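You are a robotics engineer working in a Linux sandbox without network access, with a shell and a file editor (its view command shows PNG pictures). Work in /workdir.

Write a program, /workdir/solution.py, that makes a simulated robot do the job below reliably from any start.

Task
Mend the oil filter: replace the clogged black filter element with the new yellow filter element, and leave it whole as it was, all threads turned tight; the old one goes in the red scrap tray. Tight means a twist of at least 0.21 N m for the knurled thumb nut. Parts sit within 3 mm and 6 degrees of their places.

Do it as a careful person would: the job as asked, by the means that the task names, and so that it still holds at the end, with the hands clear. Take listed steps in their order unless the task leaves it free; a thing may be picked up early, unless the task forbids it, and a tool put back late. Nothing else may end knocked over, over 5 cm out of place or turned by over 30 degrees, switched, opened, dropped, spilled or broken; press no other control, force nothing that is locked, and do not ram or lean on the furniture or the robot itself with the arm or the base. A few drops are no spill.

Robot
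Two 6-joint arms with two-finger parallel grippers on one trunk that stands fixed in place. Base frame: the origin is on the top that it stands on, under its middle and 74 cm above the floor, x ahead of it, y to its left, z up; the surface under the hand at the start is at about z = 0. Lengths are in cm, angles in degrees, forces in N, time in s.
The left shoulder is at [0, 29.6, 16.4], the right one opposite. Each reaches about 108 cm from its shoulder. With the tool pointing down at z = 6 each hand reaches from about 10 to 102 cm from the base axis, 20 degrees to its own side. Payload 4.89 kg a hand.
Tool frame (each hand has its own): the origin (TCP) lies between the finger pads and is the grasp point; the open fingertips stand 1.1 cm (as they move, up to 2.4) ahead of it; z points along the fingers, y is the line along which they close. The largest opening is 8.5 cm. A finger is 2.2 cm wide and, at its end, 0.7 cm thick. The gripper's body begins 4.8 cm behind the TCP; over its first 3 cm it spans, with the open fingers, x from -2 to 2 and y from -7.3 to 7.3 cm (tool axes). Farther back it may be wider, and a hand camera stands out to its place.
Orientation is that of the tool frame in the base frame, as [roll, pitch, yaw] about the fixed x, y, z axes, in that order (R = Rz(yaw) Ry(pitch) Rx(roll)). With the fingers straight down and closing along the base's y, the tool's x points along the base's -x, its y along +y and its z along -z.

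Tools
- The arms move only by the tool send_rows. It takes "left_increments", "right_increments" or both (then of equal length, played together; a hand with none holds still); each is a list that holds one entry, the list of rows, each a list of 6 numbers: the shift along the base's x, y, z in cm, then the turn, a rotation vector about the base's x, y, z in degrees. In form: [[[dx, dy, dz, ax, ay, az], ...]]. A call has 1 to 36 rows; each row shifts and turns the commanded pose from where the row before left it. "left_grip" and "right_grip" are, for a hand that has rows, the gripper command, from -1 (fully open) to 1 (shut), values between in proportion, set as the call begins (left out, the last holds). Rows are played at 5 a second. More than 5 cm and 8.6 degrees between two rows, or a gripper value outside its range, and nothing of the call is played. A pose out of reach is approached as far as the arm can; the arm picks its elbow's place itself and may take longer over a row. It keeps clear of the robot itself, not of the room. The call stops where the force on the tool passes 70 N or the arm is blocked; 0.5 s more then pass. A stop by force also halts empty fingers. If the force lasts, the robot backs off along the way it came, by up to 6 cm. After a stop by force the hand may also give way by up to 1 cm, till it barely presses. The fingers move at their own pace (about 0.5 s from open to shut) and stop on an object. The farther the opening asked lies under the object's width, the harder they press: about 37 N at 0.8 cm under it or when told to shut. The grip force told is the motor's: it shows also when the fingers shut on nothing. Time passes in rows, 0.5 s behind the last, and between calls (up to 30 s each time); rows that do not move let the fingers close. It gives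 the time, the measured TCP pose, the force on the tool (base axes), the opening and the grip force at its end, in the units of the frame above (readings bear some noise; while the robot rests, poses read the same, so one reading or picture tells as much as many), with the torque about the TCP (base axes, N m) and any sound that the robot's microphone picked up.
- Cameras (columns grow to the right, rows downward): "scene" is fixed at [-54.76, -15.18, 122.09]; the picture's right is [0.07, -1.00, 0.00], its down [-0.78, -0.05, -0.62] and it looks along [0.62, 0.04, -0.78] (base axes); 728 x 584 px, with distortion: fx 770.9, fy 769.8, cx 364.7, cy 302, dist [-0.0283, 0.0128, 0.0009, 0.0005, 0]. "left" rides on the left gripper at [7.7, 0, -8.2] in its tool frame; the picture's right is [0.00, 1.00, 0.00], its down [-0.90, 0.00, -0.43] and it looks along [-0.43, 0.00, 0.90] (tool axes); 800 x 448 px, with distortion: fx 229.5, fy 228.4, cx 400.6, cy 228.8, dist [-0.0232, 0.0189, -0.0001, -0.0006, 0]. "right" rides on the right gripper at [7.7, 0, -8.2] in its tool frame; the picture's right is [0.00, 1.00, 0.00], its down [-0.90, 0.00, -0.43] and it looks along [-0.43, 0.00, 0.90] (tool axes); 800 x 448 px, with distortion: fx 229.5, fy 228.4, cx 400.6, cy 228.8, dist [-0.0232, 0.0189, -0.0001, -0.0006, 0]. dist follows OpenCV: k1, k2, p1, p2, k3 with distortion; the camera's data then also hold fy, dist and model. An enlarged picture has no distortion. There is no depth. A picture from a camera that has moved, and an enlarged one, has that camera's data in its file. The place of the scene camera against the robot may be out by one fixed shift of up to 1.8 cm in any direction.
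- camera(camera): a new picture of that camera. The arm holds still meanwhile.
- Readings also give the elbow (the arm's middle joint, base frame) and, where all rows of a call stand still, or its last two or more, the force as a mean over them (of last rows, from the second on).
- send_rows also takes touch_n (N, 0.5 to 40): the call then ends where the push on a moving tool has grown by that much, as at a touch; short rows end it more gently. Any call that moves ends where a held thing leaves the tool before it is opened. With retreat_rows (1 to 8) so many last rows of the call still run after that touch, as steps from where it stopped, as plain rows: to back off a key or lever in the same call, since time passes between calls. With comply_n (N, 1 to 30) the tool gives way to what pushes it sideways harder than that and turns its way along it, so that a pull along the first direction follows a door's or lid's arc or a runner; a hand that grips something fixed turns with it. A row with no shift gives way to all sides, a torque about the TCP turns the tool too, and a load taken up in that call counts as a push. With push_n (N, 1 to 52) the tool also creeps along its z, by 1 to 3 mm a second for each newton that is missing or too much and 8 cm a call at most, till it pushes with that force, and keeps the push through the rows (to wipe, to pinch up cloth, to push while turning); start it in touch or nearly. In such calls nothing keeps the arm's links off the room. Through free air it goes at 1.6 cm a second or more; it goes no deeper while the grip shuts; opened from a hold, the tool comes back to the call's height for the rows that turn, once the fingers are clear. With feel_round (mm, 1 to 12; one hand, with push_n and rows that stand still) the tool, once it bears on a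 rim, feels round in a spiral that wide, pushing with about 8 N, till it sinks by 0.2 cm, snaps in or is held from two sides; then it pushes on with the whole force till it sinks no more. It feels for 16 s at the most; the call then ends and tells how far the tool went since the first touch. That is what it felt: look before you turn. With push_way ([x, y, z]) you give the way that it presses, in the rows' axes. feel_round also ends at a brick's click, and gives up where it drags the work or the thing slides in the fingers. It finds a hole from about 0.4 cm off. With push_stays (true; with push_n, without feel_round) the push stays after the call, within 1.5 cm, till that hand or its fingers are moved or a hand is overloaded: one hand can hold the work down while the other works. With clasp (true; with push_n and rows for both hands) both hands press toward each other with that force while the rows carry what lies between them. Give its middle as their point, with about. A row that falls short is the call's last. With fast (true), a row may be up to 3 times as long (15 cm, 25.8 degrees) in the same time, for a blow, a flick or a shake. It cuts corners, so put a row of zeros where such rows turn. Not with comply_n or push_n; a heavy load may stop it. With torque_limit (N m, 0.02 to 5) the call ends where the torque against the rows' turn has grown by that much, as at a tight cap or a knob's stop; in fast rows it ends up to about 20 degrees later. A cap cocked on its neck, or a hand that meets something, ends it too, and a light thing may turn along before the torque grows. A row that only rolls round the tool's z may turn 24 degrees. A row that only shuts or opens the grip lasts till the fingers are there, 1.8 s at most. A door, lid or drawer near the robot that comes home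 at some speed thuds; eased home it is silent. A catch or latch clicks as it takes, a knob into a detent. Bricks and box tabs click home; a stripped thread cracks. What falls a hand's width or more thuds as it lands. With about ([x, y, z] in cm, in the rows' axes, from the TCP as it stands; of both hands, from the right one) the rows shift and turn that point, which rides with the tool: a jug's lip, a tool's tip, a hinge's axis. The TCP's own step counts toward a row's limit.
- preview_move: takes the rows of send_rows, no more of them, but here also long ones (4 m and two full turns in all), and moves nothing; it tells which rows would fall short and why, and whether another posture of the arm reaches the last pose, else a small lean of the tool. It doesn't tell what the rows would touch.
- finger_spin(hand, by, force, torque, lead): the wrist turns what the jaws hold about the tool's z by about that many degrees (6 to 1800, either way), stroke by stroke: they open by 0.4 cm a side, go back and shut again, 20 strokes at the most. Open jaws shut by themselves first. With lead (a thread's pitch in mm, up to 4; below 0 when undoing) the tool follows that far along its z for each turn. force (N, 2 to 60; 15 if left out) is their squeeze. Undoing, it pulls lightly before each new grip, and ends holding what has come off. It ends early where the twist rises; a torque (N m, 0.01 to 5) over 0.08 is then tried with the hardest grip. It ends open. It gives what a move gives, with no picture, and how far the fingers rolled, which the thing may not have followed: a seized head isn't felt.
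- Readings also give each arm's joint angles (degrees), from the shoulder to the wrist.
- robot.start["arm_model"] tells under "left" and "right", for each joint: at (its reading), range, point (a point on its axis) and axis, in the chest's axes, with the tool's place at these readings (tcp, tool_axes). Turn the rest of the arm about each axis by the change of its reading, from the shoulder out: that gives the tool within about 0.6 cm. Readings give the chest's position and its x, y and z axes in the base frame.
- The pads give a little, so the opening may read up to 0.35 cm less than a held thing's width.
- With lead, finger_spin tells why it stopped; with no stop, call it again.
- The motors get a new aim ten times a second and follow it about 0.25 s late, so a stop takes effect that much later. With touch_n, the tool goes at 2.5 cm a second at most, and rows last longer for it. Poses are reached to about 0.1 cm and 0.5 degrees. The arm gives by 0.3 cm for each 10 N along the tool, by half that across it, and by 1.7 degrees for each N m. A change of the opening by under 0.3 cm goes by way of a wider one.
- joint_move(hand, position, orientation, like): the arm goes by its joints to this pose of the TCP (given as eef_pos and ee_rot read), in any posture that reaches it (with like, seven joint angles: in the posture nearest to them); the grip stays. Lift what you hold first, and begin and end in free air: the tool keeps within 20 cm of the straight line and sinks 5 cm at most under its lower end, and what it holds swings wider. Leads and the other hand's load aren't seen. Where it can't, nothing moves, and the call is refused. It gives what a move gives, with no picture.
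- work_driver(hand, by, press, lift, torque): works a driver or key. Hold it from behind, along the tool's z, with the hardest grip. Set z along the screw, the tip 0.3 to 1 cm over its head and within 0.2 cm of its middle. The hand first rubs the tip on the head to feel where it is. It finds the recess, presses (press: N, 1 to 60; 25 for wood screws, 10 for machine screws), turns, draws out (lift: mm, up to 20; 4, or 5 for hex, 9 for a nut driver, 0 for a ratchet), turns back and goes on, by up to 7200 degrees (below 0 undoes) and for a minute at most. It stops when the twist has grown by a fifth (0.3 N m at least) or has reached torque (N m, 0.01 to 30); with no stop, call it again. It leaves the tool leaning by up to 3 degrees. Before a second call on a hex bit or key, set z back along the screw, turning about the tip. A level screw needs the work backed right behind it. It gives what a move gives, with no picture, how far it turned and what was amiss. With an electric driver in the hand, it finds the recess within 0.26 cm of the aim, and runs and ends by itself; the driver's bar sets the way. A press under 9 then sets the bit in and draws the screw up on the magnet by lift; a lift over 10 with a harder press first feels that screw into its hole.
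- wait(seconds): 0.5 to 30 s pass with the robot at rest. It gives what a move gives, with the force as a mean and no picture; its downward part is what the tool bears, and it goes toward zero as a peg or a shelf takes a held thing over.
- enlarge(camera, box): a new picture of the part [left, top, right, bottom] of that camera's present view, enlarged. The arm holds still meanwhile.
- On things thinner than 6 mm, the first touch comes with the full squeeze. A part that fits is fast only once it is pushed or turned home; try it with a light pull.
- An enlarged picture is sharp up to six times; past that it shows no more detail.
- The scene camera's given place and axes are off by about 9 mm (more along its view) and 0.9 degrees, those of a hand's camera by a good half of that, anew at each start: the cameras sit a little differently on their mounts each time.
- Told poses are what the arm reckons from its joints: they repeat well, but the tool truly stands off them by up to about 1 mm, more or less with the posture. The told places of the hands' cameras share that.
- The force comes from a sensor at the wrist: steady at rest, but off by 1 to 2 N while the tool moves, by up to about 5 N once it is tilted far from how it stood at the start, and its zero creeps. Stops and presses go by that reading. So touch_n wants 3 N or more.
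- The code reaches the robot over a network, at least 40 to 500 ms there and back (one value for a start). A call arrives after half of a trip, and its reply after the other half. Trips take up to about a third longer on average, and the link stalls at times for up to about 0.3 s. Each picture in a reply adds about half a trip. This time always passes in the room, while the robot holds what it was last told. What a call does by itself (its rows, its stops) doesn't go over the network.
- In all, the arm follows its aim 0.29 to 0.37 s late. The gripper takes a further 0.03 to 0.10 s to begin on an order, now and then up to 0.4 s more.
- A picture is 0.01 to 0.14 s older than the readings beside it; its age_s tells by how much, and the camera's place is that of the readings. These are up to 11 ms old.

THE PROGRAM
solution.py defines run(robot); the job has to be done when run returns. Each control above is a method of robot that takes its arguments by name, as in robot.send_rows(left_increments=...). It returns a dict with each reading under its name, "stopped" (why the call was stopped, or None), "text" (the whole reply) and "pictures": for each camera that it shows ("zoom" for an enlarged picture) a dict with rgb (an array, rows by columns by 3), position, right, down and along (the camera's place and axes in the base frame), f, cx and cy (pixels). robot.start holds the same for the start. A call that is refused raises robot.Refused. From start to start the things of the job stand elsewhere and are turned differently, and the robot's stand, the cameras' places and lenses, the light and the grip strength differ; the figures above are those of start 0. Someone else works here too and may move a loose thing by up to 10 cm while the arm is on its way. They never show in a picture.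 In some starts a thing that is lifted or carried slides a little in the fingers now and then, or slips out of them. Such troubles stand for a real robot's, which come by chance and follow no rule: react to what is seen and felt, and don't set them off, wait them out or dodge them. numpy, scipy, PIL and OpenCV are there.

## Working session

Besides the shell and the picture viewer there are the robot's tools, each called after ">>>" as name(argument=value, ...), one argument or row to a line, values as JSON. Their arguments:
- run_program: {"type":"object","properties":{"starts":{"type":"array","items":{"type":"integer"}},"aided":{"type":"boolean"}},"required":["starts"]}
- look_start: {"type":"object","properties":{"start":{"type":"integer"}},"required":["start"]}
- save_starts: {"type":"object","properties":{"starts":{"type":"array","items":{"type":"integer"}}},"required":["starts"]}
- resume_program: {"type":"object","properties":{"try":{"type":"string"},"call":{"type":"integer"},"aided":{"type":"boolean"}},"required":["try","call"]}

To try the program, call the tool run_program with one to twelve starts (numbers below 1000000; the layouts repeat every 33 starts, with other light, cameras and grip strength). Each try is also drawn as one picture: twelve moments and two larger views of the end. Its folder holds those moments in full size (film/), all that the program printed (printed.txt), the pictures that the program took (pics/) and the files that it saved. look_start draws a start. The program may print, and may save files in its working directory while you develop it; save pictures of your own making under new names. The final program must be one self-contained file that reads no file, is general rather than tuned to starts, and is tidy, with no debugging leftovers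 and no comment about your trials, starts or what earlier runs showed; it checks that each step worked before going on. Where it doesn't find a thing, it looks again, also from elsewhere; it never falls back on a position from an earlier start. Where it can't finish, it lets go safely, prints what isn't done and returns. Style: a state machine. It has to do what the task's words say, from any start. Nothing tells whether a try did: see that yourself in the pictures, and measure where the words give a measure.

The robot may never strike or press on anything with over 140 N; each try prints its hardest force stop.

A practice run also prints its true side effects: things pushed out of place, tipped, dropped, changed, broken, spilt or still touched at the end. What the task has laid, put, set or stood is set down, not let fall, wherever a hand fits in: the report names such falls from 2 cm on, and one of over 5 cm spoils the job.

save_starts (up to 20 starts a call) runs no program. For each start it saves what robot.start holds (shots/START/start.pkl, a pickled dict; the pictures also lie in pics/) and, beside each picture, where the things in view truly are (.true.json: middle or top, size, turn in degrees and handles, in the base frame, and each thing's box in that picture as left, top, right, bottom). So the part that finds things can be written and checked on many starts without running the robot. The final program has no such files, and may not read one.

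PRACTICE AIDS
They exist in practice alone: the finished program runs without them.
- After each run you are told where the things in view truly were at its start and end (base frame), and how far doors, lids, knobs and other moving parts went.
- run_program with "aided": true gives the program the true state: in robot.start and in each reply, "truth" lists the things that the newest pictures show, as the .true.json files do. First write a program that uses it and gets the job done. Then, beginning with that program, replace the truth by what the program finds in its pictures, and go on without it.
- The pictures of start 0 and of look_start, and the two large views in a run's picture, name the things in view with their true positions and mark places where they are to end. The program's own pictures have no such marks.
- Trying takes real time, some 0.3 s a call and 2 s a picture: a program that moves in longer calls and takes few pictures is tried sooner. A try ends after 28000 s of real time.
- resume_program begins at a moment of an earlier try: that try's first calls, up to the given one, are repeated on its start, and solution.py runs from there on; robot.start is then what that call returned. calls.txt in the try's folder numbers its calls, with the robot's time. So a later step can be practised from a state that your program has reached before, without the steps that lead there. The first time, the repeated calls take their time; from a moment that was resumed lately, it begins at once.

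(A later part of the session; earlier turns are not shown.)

```bash
cd /workdir; cat src/30_see.py src/40_bench.py
```

```text
class View:
    """A picture with its camera.

    mount corrects the camera's told shift and turn, and white is its colour cast.
    """

    def __init__(self, picture, mount, white):
        self.picture, self.white = picture, white
        self.size = np.array(picture["rgb"].shape[1::-1])
        told = np.array([picture["right"], picture["down"], picture["along"]], float)
        self.axes = Rotation.from_rotvec(mount[3:], degrees=True).as_matrix() @ told
        self.position = picture["position"] + mount[:3] @ told
        self.focal = np.array([picture["f"], picture.get("fy", picture["f"])])
        self.centre = np.array([picture["cx"], picture["cy"]])
        self.dist = np.array(picture.get("dist", np.zeros(5)), float)
        self.hidden = np.zeros(self.size[::-1], np.uint8)
        self.found = {}

    def hide(self, points):
        """Note that these points, and all between them, block the view."""
        if len(points):
            cv2.fillConvexPoly(self.hidden, cv2.convexHull(np.round(self.project(points)).astype(np.int32)), 1)

    def project(self, points):
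        local = (np.asarray(points, float) - self.position) @ self.axes.T
        flat = np.clip(local[..., :2] / np.maximum(local[..., 2:], 0.1), -4, 4)
        x, y = flat[..., 0], flat[..., 1]
        k1, k2, p1, p2, k3 = self.dist
        r2 = x * x + y * y
        radial = 1 + r2 * (k1 + r2 * (k2 + r2 * k3))
        bent = np.stack([x * radial + 2 * p1 * x * y + p2 * (r2 + 2 * x * x),
                         y * radial + 2 * p2 * x * y + p1 * (r2 + 2 * y * y)], -1)
        return bent * self.focal + self.centre

    def rays(self, pixels):
        flat = (np.asarray(pixels, float).reshape(-1, 1, 2) - self.centre) / self.focal
        flat = cv2.undistortPoints(flat, np.eye(3), self.dist).reshape(-1, 2)
        return unit(np.c_[flat, np.ones(len(flat))] @ self.axes)

    def on_level(self, pixels, z):
        """The points at height z that show at these pixels."""
        rays = self.rays(pixels)
        return self.position + rays * ((z - self.position[2]) / np.minimum(rays[:, 2], -0.05))[:, None]

    def pixel_size(self, point):
        """How many cm a pixel spans at this point."""
        return max((point[:3] - self.position) @ self.axes[2], 1.0) / self.focal[0]

    def shades(self):
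        """The picture, smoothed and without its colour cast."""
        if "shades" not in self.found:
            blur = np.clip(self.focal[0] / 500, 0.5, 1.5)
            smooth = cv2.GaussianBlur(self.picture["rgb"].astype(np.float32), (0, 0), blur)
            self.found["shades"] = smooth / self.white.astype(np.float32)
        return self.found["shades"]

    def blobs(self, colour):
        """The contours of all patches of this colour."""
        if colour not in self.found:
            top = self.shades().max(2) + 6
            red, green, blue = np.moveaxis(self.shades(), 2, 0) / top
            mask = {"yellow": (green - blue > 0.2) & (red - green < 0.36) & (red - green > -0.1),
                    "blue": (blue - red > 0.3) & (blue - green > 0.19),
                    "red": (red - green > 0.24) & (green - blue < 0.16),
                    "black": (top < 0.5 * np.percentile(top, 85)) & (np.abs(red - blue - 0.12) < 0.16)}[colour]
            contours = cv2.findContours(mask.astype(np.uint8), cv2.RETR_EXTERNAL, cv2.CHAIN_APPROX_NONE)[0]
            self.found[colour] = [c[:, 0] for c in contours if len(c) >= 12]
        return self.found[colour]

    def is_bare(self, xy, radius):
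        """Whether the table shows neither colours nor edges round this place."""
        disc = np.zeros_like(self.hidden)
        rim = self.project(turned((radius, 0)) + (*xy[:2], 0))
        cv2.fillConvexPoly(disc, np.round(rim).astype(np.int32), 1)
        shown = disc > cv2.dilate(self.hidden, np.ones((7, 7), np.uint8))
        shades = cv2.GaussianBlur(self.shades(), (0, 0), 1)
        top = shades.max(2) + 6
        marked = (np.ptp(shades, axis=2) > 0.22 * top) | (np.hypot(*np.gradient(top)) > 0.07 * top)
        return marked[shown].sum() <= 0.015 * shown.sum()


def colour_cast(picture):
    """The colour that the grey table has in the picture's upper middle."""
    height, width = picture["rgb"].shape[:2]
    pixels = picture["rgb"][:height // 2, width // 4:-width // 4].reshape(-1, 3) + 1.0
    pixels = pixels[pixels.max(1) < 250]
    pixels = pixels[pixels.sum(1) >= np.median(pixels.sum(1))]
    return np.median(pixels / pixels.mean(1, keepdims=True), 0)


def turned(*profile):
    """Points on the rings (radius, height) of a round piece."""
    angles = np.linspace(0, 2 * np.pi, 48, endpoint=False)
    return np.vstack([np.c_[r * np.cos(angles), r * np.sin(angles), np.full(48, z)] for r, z in profile])


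def outward(sides):
    """The outward normals of an outline's sides."""
    return sides[:, ::-1] * (1, -1) / (np.linalg.norm(sides, axis=1, keepdims=True) + 1e-9)


def outside(outline, pixels):
    """How far the pixels lie outside a convex outline."""
    normals = outward(np.roll(outline, -1, 0) - outline)
    return (pixels @ normals.T - (outline * normals).sum(1)).max(1)


def freedom(p, spread):
    """Steps by which pose p may well be off; spread gives them along its own axes, 0 for none."""
    steps = np.diag(np.array(spread, float))[np.array(spread) > 0]
    steps[:, :3] = Rotation.from_euler("z", p[3], degrees=True).apply(steps[:, :3])
    return steps


def soften(errors, scale):
    """Errors weighed so that those far beyond scale hardly count."""
    return np.sign(errors) * np.sqrt(np.log1p((errors / scale) ** 2))


class Shape:
    """How a thing looks: its colour, and convex pieces given as points about its middle, the largest first."""

    def __init__(self, colour, *pieces):
        self.colour, self.pieces = colour, pieces

    def points(self, p):
        turn = turn_of(p)
        return [p[:3] + piece @ turn.T for piece in self.pieces]

    def outlines(self, view, p):
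        pieces = [view.project(piece) for piece in self.points(p)]
        return [piece[cv2.convexHull(piece.astype(np.float32), returnPoints=False)[:, 0]] for piece in pieces]

    def distance(self, view, p, pixels):
        """How far (cm) the pixels lie outside the nearest outline that the thing has at pose p."""
        distances = np.array([outside(outline, pixels) for outline in self.outlines(view, p)])
        return distances[np.abs(distances).argmin(0), np.arange(len(pixels))] * view.pixel_size(p)

    def adjust(self, view, p, free, rim, scale):
        """The pose near p, reached by steps of free, whose outline runs along the rim's pixels."""
        if len(rim) < 10:
            return p
        scale = max(scale, 0.6 * view.pixel_size(p))

        def errors(steps):
            return np.r_[soften(self.distance(view, p + (steps - 9) @ free, rim), scale), steps - 9]

        steps = least_squares(errors, np.full(len(free), 9.0), diff_step=2e-4, xtol=1e-4, ftol=1e-4, max_nfev=15).x
        return p + (steps - 9) @ free

    def rough_fit(self, view, p, spread, reach=1.5):
        """The pose near p whose outline runs round the thing's colour."""
        pixels = np.vstack([np.zeros((0, 2))] + view.blobs(self.colour))
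        pixels = pixels[((pixels > 1) & (pixels < view.size - 2)).all(1)]
        for within in (reach, reach / 2, reach / 4):
            rim = pixels[np.abs(self.distance(view, p, pixels)) < max(within, 2 * view.pixel_size(p))]
            p = self.adjust(view, p, freedom(p, spread), rim[::1 + len(rim) // 150], within / 3)
        return p

    def crossings(self, view, p, within):
        """Short lines of pixels across the outline at pose p, and how sharply the picture changes on them."""
        reach = np.ceil(max(within / view.pixel_size(p), 3.0))
        outlines, lines = self.outlines(view, p), []
        order = np.argsort([np.linalg.norm(piece.mean(0) - view.position) for piece in self.points(p)])
        for rank, piece in enumerate(order):
            closed = np.vstack([outlines[piece], outlines[piece][:1]])
            length = np.r_[0, np.cumsum(np.linalg.norm(np.diff(closed, axis=0), axis=1))]
            marks = np.arange(0, length[-1], max(0.16 / view.pixel_size(p), 1.0))
            rim = np.stack([np.interp(marks, length, closed[:, axis]) for axis in (0, 1)], 1)
            normals = outward(np.roll(rim, -1, 0) - np.roll(rim, 1, 0))
            shown = np.ones(len(rim), bool)
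            for nearer in order[:rank]:
                shown &= outside(outlines[nearer], rim) * view.pixel_size(p) > -0.06
            lines.append(rim[shown, None] + np.arange(-reach, reach + 1)[:, None] * normals[shown, None])
        lines = np.vstack(lines)
        shades = cv2.remap(view.shades(), lines.astype(np.float32), None, cv2.INTER_LINEAR,
                           borderMode=cv2.BORDER_REPLICATE)
        change = np.linalg.norm(np.gradient(shades, axis=1), axis=2) / (1.3 + 0.015 * shades.max(2))
        return lines, np.where(change == ndimage.maximum_filter1d(change, 3, 1), change, 0)

    def sharp_rim(self, view, p, within):
        """The edge pixels close to the outline at pose p, and the share of the outline that has one."""
        lines, change = self.crossings(view, p, within)
        best = (change * np.hanning(change.shape[1])).argmax(1)
        rows = np.arange(len(lines))
        sharp = (change[rows, best] > 1) & (best > 0)
        return lines[rows, best][sharp], sharp.mean()

    def fine_fit(self, view, p, spread):
        """The pose near p whose outline runs along the most edges of the picture."""
        free = freedom(p, spread)
        draws = np.random.default_rng(0).normal(size=(4000, len(free)))
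        for width, blur in ((1.0, 0.07), (0.5, 0.05), (0.2, 0.03)):
            lines, change = self.crossings(view, p, 1.2 * width)
            pixel, middle = view.pixel_size(p), change.shape[1] // 2
            merit = ndimage.maximum_filter1d(change ** 2 / (4 + change ** 2), int(2 * blur / pixel) | 1, 1)
            merit = ndimage.gaussian_filter1d(merit, blur / pixel, 1)
            merit[:, [0, -1]] = 0
            rim = lines[:, middle]
            shifts = np.array([self.distance(view, p, rim) - self.distance(view, p + 0.01 * step, rim)
                               for step in free]) / (0.01 * pixel)
            columns = np.clip(np.round(width * draws @ shifts).astype(int) + middle, 0, 2 * middle)
            scores = merit[np.arange(len(rim)), columns].mean(1) - 0.004 * ((width * draws) ** 2).sum(1)
            p = p + width * draws[scores.argmax()] @ free
        for _ in range(2):
            p = self.adjust(view, p, free / 3, self.sharp_rim(view, p, 0.12)[0], 0.04)
        return p

    def search(self, view, p):
        """The upright pose that fits best, among all within a few cm of p."""
        loose = np.array([1, 1, 1, 0, 0, 0])
        starts = [p + (x, y, 0, 0, 0, 0) for x in (0, -1.5, 1.5) for y in (0, -1.5, 1.5)]
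        fits = [self.fine_fit(view, self.rough_fit(view, start, loose), 0.3 * loose) for start in starts]
        best = max(fits, key=lambda fit: self.support(view, fit) + self.likeness(view, fit) / 4)
        sight = np.r_[unit(best[:3] - view.position), 0, 0, 0]
        fits = [best] + [self.fine_fit(view, best + depth * sight, 0.3 * loose) for depth in (-2, -1, 1, 2)]
        return max(fits, key=lambda fit: self.support(view, fit))

    def support(self, view, p):
        """The share of the outline at pose p along which the picture shows an edge."""
        return self.sharp_rim(view, p, 0.08)[1]

    def end_evidence(self, view, p):
        """How much more of the second piece's outline at pose p runs along an edge of the picture than not."""
        rims = [Shape(self.colour, *self.pieces[:count]).sharp_rim(view, p, 0.08) for count in (1, 2)]
        return np.diff([len(rim) * (2 - 1 / max(share, 0.01)) for rim, share in rims])[0]

    def likeness(self, view, p):
        """1 where the colour fills the outline at pose p and nothing round it, 0 where it doesn't show."""
        inside, colour = np.zeros((2,) + view.hidden.shape, np.uint8)
        area = 1.0
        for outline in self.outlines(view, p):
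            cv2.fillConvexPoly(inside, np.round(outline * 16).astype(np.int32), 1, shift=4)
            area = max(area, cv2.contourArea(outline.astype(np.float32)))
        cv2.drawContours(colour, view.blobs(self.colour), -1, 1, cv2.FILLED)
        band = min(2 * int(np.sqrt(area) / 8) + 3, 61)
        around = cv2.dilate(inside, np.ones((band, band), np.uint8)) - inside > view.hidden
        inside = inside > view.hidden
        return colour[inside].sum() / max(inside.sum(), area / 2) - colour[around].sum() / max(around.sum(), 1)

    def sightings(self, views, rests, turn=0):
        """Poses at which the thing seems to show in the views, the likeliest first, each with its score.

        rests are the ways in which it may lie, as (height of its middle, yaw, pitch); turn is the yaw's spread.
        """
        found = []
        for view in views:
            for blob in view.blobs(self.colour):
                for z, yaw, pitch in rests:
                    p = pose(view.on_level((blob.min(0) + blob.max(0)) / 2, z)[0], z, yaw, pitch)
                    area = max(cv2.contourArea(o.astype(np.float32)) for o in self.outlines(view, p))
                    if np.hypot(*p[:2]) > 75 or not 0.3 < cv2.contourArea(blob) / area < 1.8:
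                        continue
                    p = self.rough_fit(view, p, (2, 2, 0, turn, 0, 0))
                    scores = sorted(self.likeness(other, p) for other in views)
                    found.append((np.mean(scores[len(views) // 2:]), p))
        return sorted(found, key=lambda sighting: -sighting[0])


SHOULDER = [(1.92 + np.cos(angle), 1.96 + np.sin(angle)) for angle in np.radians([0, 15, 30, 45, 60, 90])]
NUT_SHAPE = Shape("yellow", turned((1.56, -0.33), (1.56, 0.85)), turned((1.12, -0.85), (1.12, -0.33)),
                  turned((1.56, 0.85)))
HOUSING_SHAPE = Shape("blue", turned((2.92, -3.78), *SHOULDER), turned((1.25, 2.85), (1.25, 3.9)),
                      turned((1.25, 3.86)))
ELEMENT_PIECES = turned((2.14, -2.9), (2.15, 2.9)), turned((2.19, 2.74), (2.19, 2.9))
TRAY_SHAPE = Shape("red", np.array([[x, y, z] for x in (-6.5, 6.5) for y in (-7.5, 7.5) for z in (-1.4, 1.4)]))


def calibrate(shape, views, p, sway):
    """The camera's mount, and the place of a thing that stood still near pose p in all these views.

    sway tells how far the thing may be from p sideways.
    """
    fits = [shape.search(view, p) for view in views]
    rims = [shape.sharp_rim(view, fit, 0.12)[0] for view, fit in zip(views, fits)]
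    spread = np.array([0.5, 0.5, 0.5, 0.6, 0.6, 0.6, sway, sway])

    def outcome(change):
        mount, shift = np.split(change * spread, [6])
        return mount, p + np.r_[shift, 0, 0, 0, 0], [View(view.picture, mount, view.white) for view in views]

    def off_fits(change):
        _, place, corrected = outcome(change - 9)
< truncated lines 286-333 >
...ets = np.sort((marks - middle) @ across)
    offsets = max(np.split(offsets, np.flatnonzero(np.diff(offsets) > 6) + 1), key=len)
    left, right = np.percentile(offsets, [1, 99]) + (-1, 1)
    bottom, top = -middle[2] / upward[2], np.percentile((marks - middle) @ upward, 99.5) + 2.5
    centres = [middle + u * across + v * upward - 0.8 * normal
               for u in np.linspace(left, right, int((right - left) / 2.8) + 2)
               for v in np.linspace(bottom, top, int((top - bottom) / 2.8) + 2)]
    return np.c_[centres, np.full(len(centres), 2.2)]


def wall_behind(views, xy):
    """The wall behind this place as one huge ball: it begins along the line where the light table ends."""
    angles, distances, radius = np.radians(np.arange(-30, 76, 1.5)), np.arange(30.0, 70.0), 1e4
    normals = np.c_[np.cos(angles), np.sin(angles), 0 * angles][:, None, None]
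    lines = (*xy, 0) + distances[:, None, None] * normals + np.arange(-60, 61, 2)[:, None] * np.cross(UP, normals)
    darkening = 0
    for view in views:
        pixels = view.project(lines).reshape(-1, lines.shape[2], 2).astype(np.float32)
        light = np.where(view.hidden, np.nan, view.shades().sum(2) + 1)
        light = cv2.remap(light, pixels, None, cv2.INTER_LINEAR, borderValue=np.nan).reshape(lines.shape[:3])
        darkening += np.nansum(np.clip(1 - light[:, 2:] / light[:, :-2], 0, 0.2), 2)
    angle, distance = np.unravel_index(darkening.argmax(), darkening.shape)
    return np.r_[(*xy, 0) + (distances[distance] + radius) * normals[angle, 0, 0], radius][None]


TRAVEL_Z = 19.8
STUD_TIP = 13.2
RIM_Z = 5.0
PLATE_RADIUS = 8.6
TABLE_DEPTH = 88.0
TRAY_FLOOR = 0.4
TRAY_HALF = np.array([6.2, 7.2])
YAWS = np.arange(-180.0, 180.0, 15.0)
ROOMY = 2.0
REST_FACINGS = {"left": (-45, -60, -75, -90), "right": (45, 60, 75, 90, -60, -75, -90)}
FILTER, TABLE, HAND, LOST = "on the filter", "on the table", "in a hand", "not found"

Stance = namedtuple("Stance", "goal other_facing room merit")


def pad_at(point, yaw, lean):
    """The pose that has the point as far inside the finger pads as the table under their tips allows."""
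    grip = pose(point, point[2], yaw, lean)
    cosine, sine, height = np.cos(np.radians(lean)), np.sin(np.radians(abs(lean))), point[2] - 0.25
    from_side = min(height / (cosine + sine), FINGER_HALF)
    from_tip = min((height - from_side * sine) / cosine, FINGER_TIP - 0.3)
    grip[:3] -= axes_of(grip) @ (np.sign(-lean) * (FINGER_HALF - from_side), 0, FINGER_TIP - from_tip)
    return grip


def set_down_pitch(held_at):
    """The pitch at which to set down a part that has this pitch in the fingers: upright if the hand can lean so."""
    return next((pitch for pitch in (0, 90, -90) if -50 < wrap(pitch - held_at) < 62), 180)


class Part:
    """A part of the filter, and where it is thought to be.

    grip is how far above its middle the TCP takes it, and seat the height of its middle when fitted.
    bulk is how far above its middle its widest stretch is centred; it is 0 where both ends are alike.
    least holds the support and the likeness that it must have in a picture to count as seen.
    The pitch of its pose is 0 when it stands, 90 when it lies and 180 when it is upside down.
    slack is how much of their safety margins the fingers give up to get at it in a corner,
    and misses counts the vain attempts to take it up or to place it.
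    """

    def __init__(self, name, shape, radius, height, grip, seat, least):
        self.name, self.shape, self.least = name, shape, least
        self.radius, self.height, self.grip, self.seat = radius, height, grip, seat
        widths = apart(shape.pieces[0], (0, 0))
        self.bulk = shape.pieces[0][widths > widths.max() - 0.02, 2].mean().round(2)
        self.place, self.pose = FILTER, None
        self.slack, self.misses = 0.0, 0

    @property
    def opening(self):
        return min(2 * self.radius + 2.4 - self.slack, FULL_OPEN)

    def upright(self):
        return abs(self.pose[4]) < 20

    def top(self):
        return np.vstack(self.shape.points(self.pose))[:, 2].max()

    def middle(self, pitch):
        """How high its middle is above what it rests on, at this pitch."""
        return self.radius if abs(abs(pitch) - 90) < 45 else self.height / 2

    def propped(self, p):
        """Whether at pose p it does not rest level on the table."""
        return p[4] % 90 != 0 or 0 < abs(p[2] - self.middle(p[4])) < 3

    def rests(self):
        """The ways in which it may rest on the table, as (height of its middle, yaw, pitch)."""
        turns = [(0, 0)] + [(yaw, 90) for yaw in range(0, 360, 45)] + [(0, 180)] * bool(self.bulk)
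        return [(self.middle(pitch), yaw, pitch) for yaw, pitch in turns]

    def turned_over(self, p):
        """The poses that are most easily mistaken for pose p: end for end, with the bulk where it was."""
        middle, yaw, pitch = p[:3] + 2 * self.bulk * turn_of(p)[:, 2], wrap(p[3] + 180), wrap(180 - p[4])
        return [pose(middle, z, yaw, pitch) for z in (middle[2], self.middle(pitch))]

    def balls(self):
        half = max(self.height / 2 - 0.6 * self.radius, 0) * turn_of(self.pose)[:, 2]
        return chain(self.pose[:3] - half, self.pose[:3] + half, self.radius + 0.2, 3)

    def grips_from_above(self, p):
        """Poses at which a hand that points straight down takes it, when it stands at pose p."""
        return np.array([pose(p, p[2] + self.grip, yaw) for yaw in YAWS])

    def grips(self, p):
        """All poses at which a hand may take it at pose p, and what each costs.

        A hand that leans toward a fallen part's top end can stand it up; any other only moves it.
        """
        if abs(p[4]) < 20:
            grips = np.array([pose(p, p[2] + self.grip, yaw, lean) for lean in (0, -12, -22) for yaw in YAWS])
            return grips, 0.04 * np.abs(grips[:, 4])
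        if abs(p[4]) > 160:
            point = p[:3] + max(self.height / 2 - FINGER_TIP, 0) * UP
            grips = np.array([pad_at(point, yaw, lean) for lean in (45, 55, -35) for yaw in YAWS])
            return grips, np.zeros(len(grips))
        point = p[:3] + self.height / 10 * turn_of(p)[:, 2]
        ways = [(p[3] + turn, lean, set_down_pitch(sign * p[4] - lean))
                for turn, sign in ((0, 1), (180, -1)) for lean in (-45, -32, -18, 0, 18, 32, 45, 58)]
        ways = [(yaw, lean, 1.4 * (pitch != 0) + 0.005 * abs(lean)) for yaw, lean, pitch in ways if pitch != 180]
        return np.array([pad_at(point, yaw, lean) for yaw, lean, _ in ways]), np.array(ways)[:, 2]


class Bench:
    """What stands where, and how the arms get about among it."""

    def __init__(self, robot):
        self.right, self.left = Hand(robot, "right"), Hand(robot, "left")
        self.nut = Part("thumb nut", NUT_SHAPE, 1.6, 1.7, 1.65, 12.85, (0.8, 0.15))
        self.housing = Part("housing", HOUSING_SHAPE, 2.9, 7.8, 0.9, 8.1, (0.5, 0.4))
        self.old = Part("old element", Shape("black", *ELEMENT_PIECES), 2.2, 5.8, 1.9, 7.1, (0.7, 0.0))
        self.new = Part("new element", Shape("yellow", *ELEMENT_PIECES), 2.2, 5.8, 1.9, 7.1, (0.7, 0.25))
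        self.new.place = LOST
        self.parts = [self.nut, self.housing, self.old, self.new]
        self.stud = self.tray = None
        self.leaflet = self.wall = np.zeros((0, 4))
        self.taken_spots = []
        self.dice = np.random.default_rng(0)

    def other(self, hand):
        return self.left if hand is self.right else self.right

    def obstacles(self, skip=None):
        """All that stands on the table as balls, but for the part or the FILTER's column to skip."""
        balls = [self.leaflet, self.wall]
        balls += [part.balls() for part in self.parts if part.place == TABLE and part is not skip]
        if self.stud is not None:
            balls.append(np.c_[turned((6.0, 0.8))[::4] + (*self.stud, 0), np.full(12, 2.5)])
            if skip != FILTER:
                radius = 0.3 + max([0.5] + [part.radius for part in self.parts if part.place == FILTER])
                balls += [chain((*self.stud, RIM_Z), (*self.stud, STUD_TIP + 0.7 - radius), radius, 7),
                          [[*self.stud, RIM_Z - 2.8, 3.5]]]
        if self.tray is not None:
            corners = TRAY_SHAPE.points(self.tray)[0][[1, 3, 7, 5]] - 1.0 * UP
            balls += [chain(a, b, 1.0, 7) for a, b in zip(corners, np.roll(corners, 1, 0))]
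        balls = np.vstack(balls)
        if isinstance(skip, Part):
            balls[np.linalg.norm(balls[:, :3] - skip.pose[:3], axis=1) < 10, 3] -= skip.slack
        return np.vstack([MAST, balls])

    def clearances(self, hand, goals, opening, skip=None):
        """The room that the arm has when it comes down to each goal, for each way that the other arm may face."""
        other = self.other(hand)
        goals = hand.links.unwound(goals)
        tops = goals.copy()
        tops[:, 2] = np.maximum(tops[:, 2], TRAVEL_Z + 1)
        ways = np.linspace(goals, tops, 4).reshape(-1, 6)
        among_things = hand.links.clearance(ways, opening, self.obstacles(skip))
        moving = np.concatenate(hand.links.balls(ways, opening)[:3], 1)
        from_other = [gap(moving, other.links.as_obstacle(other.links.rest_pose(facing)))
                      for facing in REST_FACINGS[other.name]]
        return np.minimum(among_things, from_other).reshape(-1, 4, len(goals)).min(1)

    def stance(self, hand, goals, opening, skip=None, cost=0.0):
        """The best of the goals to come down to from above."""
        other = self.other(hand)
        facings, goals = np.array(REST_FACINGS[other.name]), hand.links.unwound(goals)
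        room = self.clearances(hand, goals, opening, skip)
        merit = np.where(room < -0.3, room - 10, np.minimum(room, ROOMY + 0.6)) - cost
        score = merit - 0.001 * np.abs(goals[:, 3] - hand.aim[3]) - 0.4 * (facings != other.resting)[:, None]
        way, best = np.unravel_index(score.argmax(), score.shape)
        return Stance(goals[best], facings[way], room[way, best], merit[way, best])

    def hover(self, hand, goals, opening, skip=None, cost=0.0):
        """Go to above the best of the goals, and return that goal."""
        goal, facing, room, _ = self.stance(hand, goals, opening, skip, cost)
        if room < -0.3:
            raise Trouble(f"no room for the {hand.name} hand")
        self.park(self.other(hand), facing)
        self.travel(hand, np.r_[goal[:2], max(goal[2], self.travel_height(hand, goal)), goal[3:]])
        return goal

    @staticmethod
    def travel_height(hand, p):
        """How high the hand must be, turned as at pose p, to pass over the filter with its load."""
        if not hand.load:
            return TRAVEL_Z
        reach = np.linalg.norm(hand.grasp[:3]) + np.hypot(hand.load.radius, hand.load.height / 2) * (abs(p[4]) > 5)
        return max(TRAVEL_Z, STUD_TIP + 1.5 + max(reach, hand.load.height / 2 - hand.grasp[2]))

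    def travel(self, hand, goal):
        """Go to a pose that lies above all the work, by a clear way."""
        if hand.resting is not None:
            side = hand.links.side
            self.park(hand, side * float(np.clip(side * hand.links.facing(goal), 45, 75)))
            hand.resting = None
        if goal[2] > hand.aim[2] + 0.3 and hand.aim[2] < TRAVEL_Z + 3:
            hand.rise_to(min(goal[2], TRAVEL_Z + 3))
        hand.follow(hand.route(goal, np.vstack([self.obstacles(), self.other(hand).balls()])))

    def park(self, hand, facing):
        """Fold the arm up over its own base, facing this way."""
        if hand.resting is None:
            side = hand.links.side
            first = side * float(np.clip(side * hand.links.facing(hand.aim), 45 if hand is self.left else -20, 75))
            self.travel(hand, hand.links.rest_pose(first))
            hand.resting = first
        if facing != hand.resting:
            facings = np.linspace(hand.resting, facing, int(abs(facing - hand.resting) / 6) + 2)[1:]
            hand.follow([hand.links.rest_pose(angle) for angle in facings])
            hand.resting = facing

    @staticmethod
    def set_downs(hand, xy, z, pitch=0.0):
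        """Poses of the hand that bring its load's middle to this place, at this pitch."""
        return np.array([hand.pose_for(pose(xy, z, yaw, pitch)) for yaw in YAWS])

    def behind_leaflet(self, eye, p):
        """Whether the leaflet stands between two places."""
        return gap(chain(eye[:3], p[:3], 0, 40)[None], self.leaflet)[0] < -0.5

    def in_sight(self, eye, p):
        """Whether a place is on the table, and not hidden by the leaflet."""
        return 0 < gap(np.array([[[*p[:3], 0]]]), self.wall)[0] < TABLE_DEPTH and not self.behind_leaflet(eye, p)

    def spots_for(self, part):
        """Free places for the part, the roomiest near the filter first."""
        things = np.vstack([self.obstacles()] + [[*arm.links.base[:2], 0, 12] for arm in (self.left, self.right)]
                           + [[*self.stud, 0, PLATE_RADIUS - 2], [*self.tray[:2], 0, TRAY_HALF[1]]]
                           + [[*xy, 0, 0] for xy in self.taken_spots])
        things = things[things[:, 2] < 16]
        spots = np.mgrid[8:52:2.0, -36:30:2.0].reshape(2, -1).T
        room = (cdist(spots, things[:, :2]) - things[:, 3]).min(1) - part.radius
        order = np.argsort(0.3 * apart(spots, self.stud) + np.maximum(7 - room, 0) + 2 * np.maximum(4 - room, 0))
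        return [xy for xy in spots[order][room[order] > 1.5] if not self.behind_leaflet((*self.stud, 3), (*xy, 3))]

    def free_spot(self, hand, pitch):
        """A place where the hand can set its load down at this pitch and the right hand can take it on.

        Returns it with the poses of the hand that will do there.
        """
        part = hand.load
        z = part.middle(pitch)
        spots, most, best = self.spots_for(part), 0.3, None
        for xy in spots[:30] + spots[30:330:3]:
            goals = self.set_downs(hand, xy, z, pitch)
            room = self.clearances(hand, goals, part.opening).max(0)
            if pitch:
                for index in np.flatnonzero(room > most):
                    retakes, cost = part.grips(pose(xy, z, YAWS[index], pitch))
                    room[index] = min(room[index], self.stance(self.right, retakes[cost < 1], part.opening).room)
            elif room.max() > most:
                retakes = part.grips_from_above(pose(xy, z, 0))
                room = np.minimum(room, self.stance(self.right, retakes, part.opening).room)
            if room.max() > most:
                most, best = room.max() + 0.2, (xy, goals[room > min(room.max(), ROOMY) - 0.2])
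            if most > ROOMY + 0.5:
                break
        if best is None:
            raise Trouble(f"no free place for the {part.name}")
        return best

    def in_tray(self, part):
        inward = (part.pose[:3] - self.tray[:3]) @ turn_of(self.tray)
        return part.place == TABLE and (np.abs(inward[:2]) < TRAY_HALF - 1.5).all()
```

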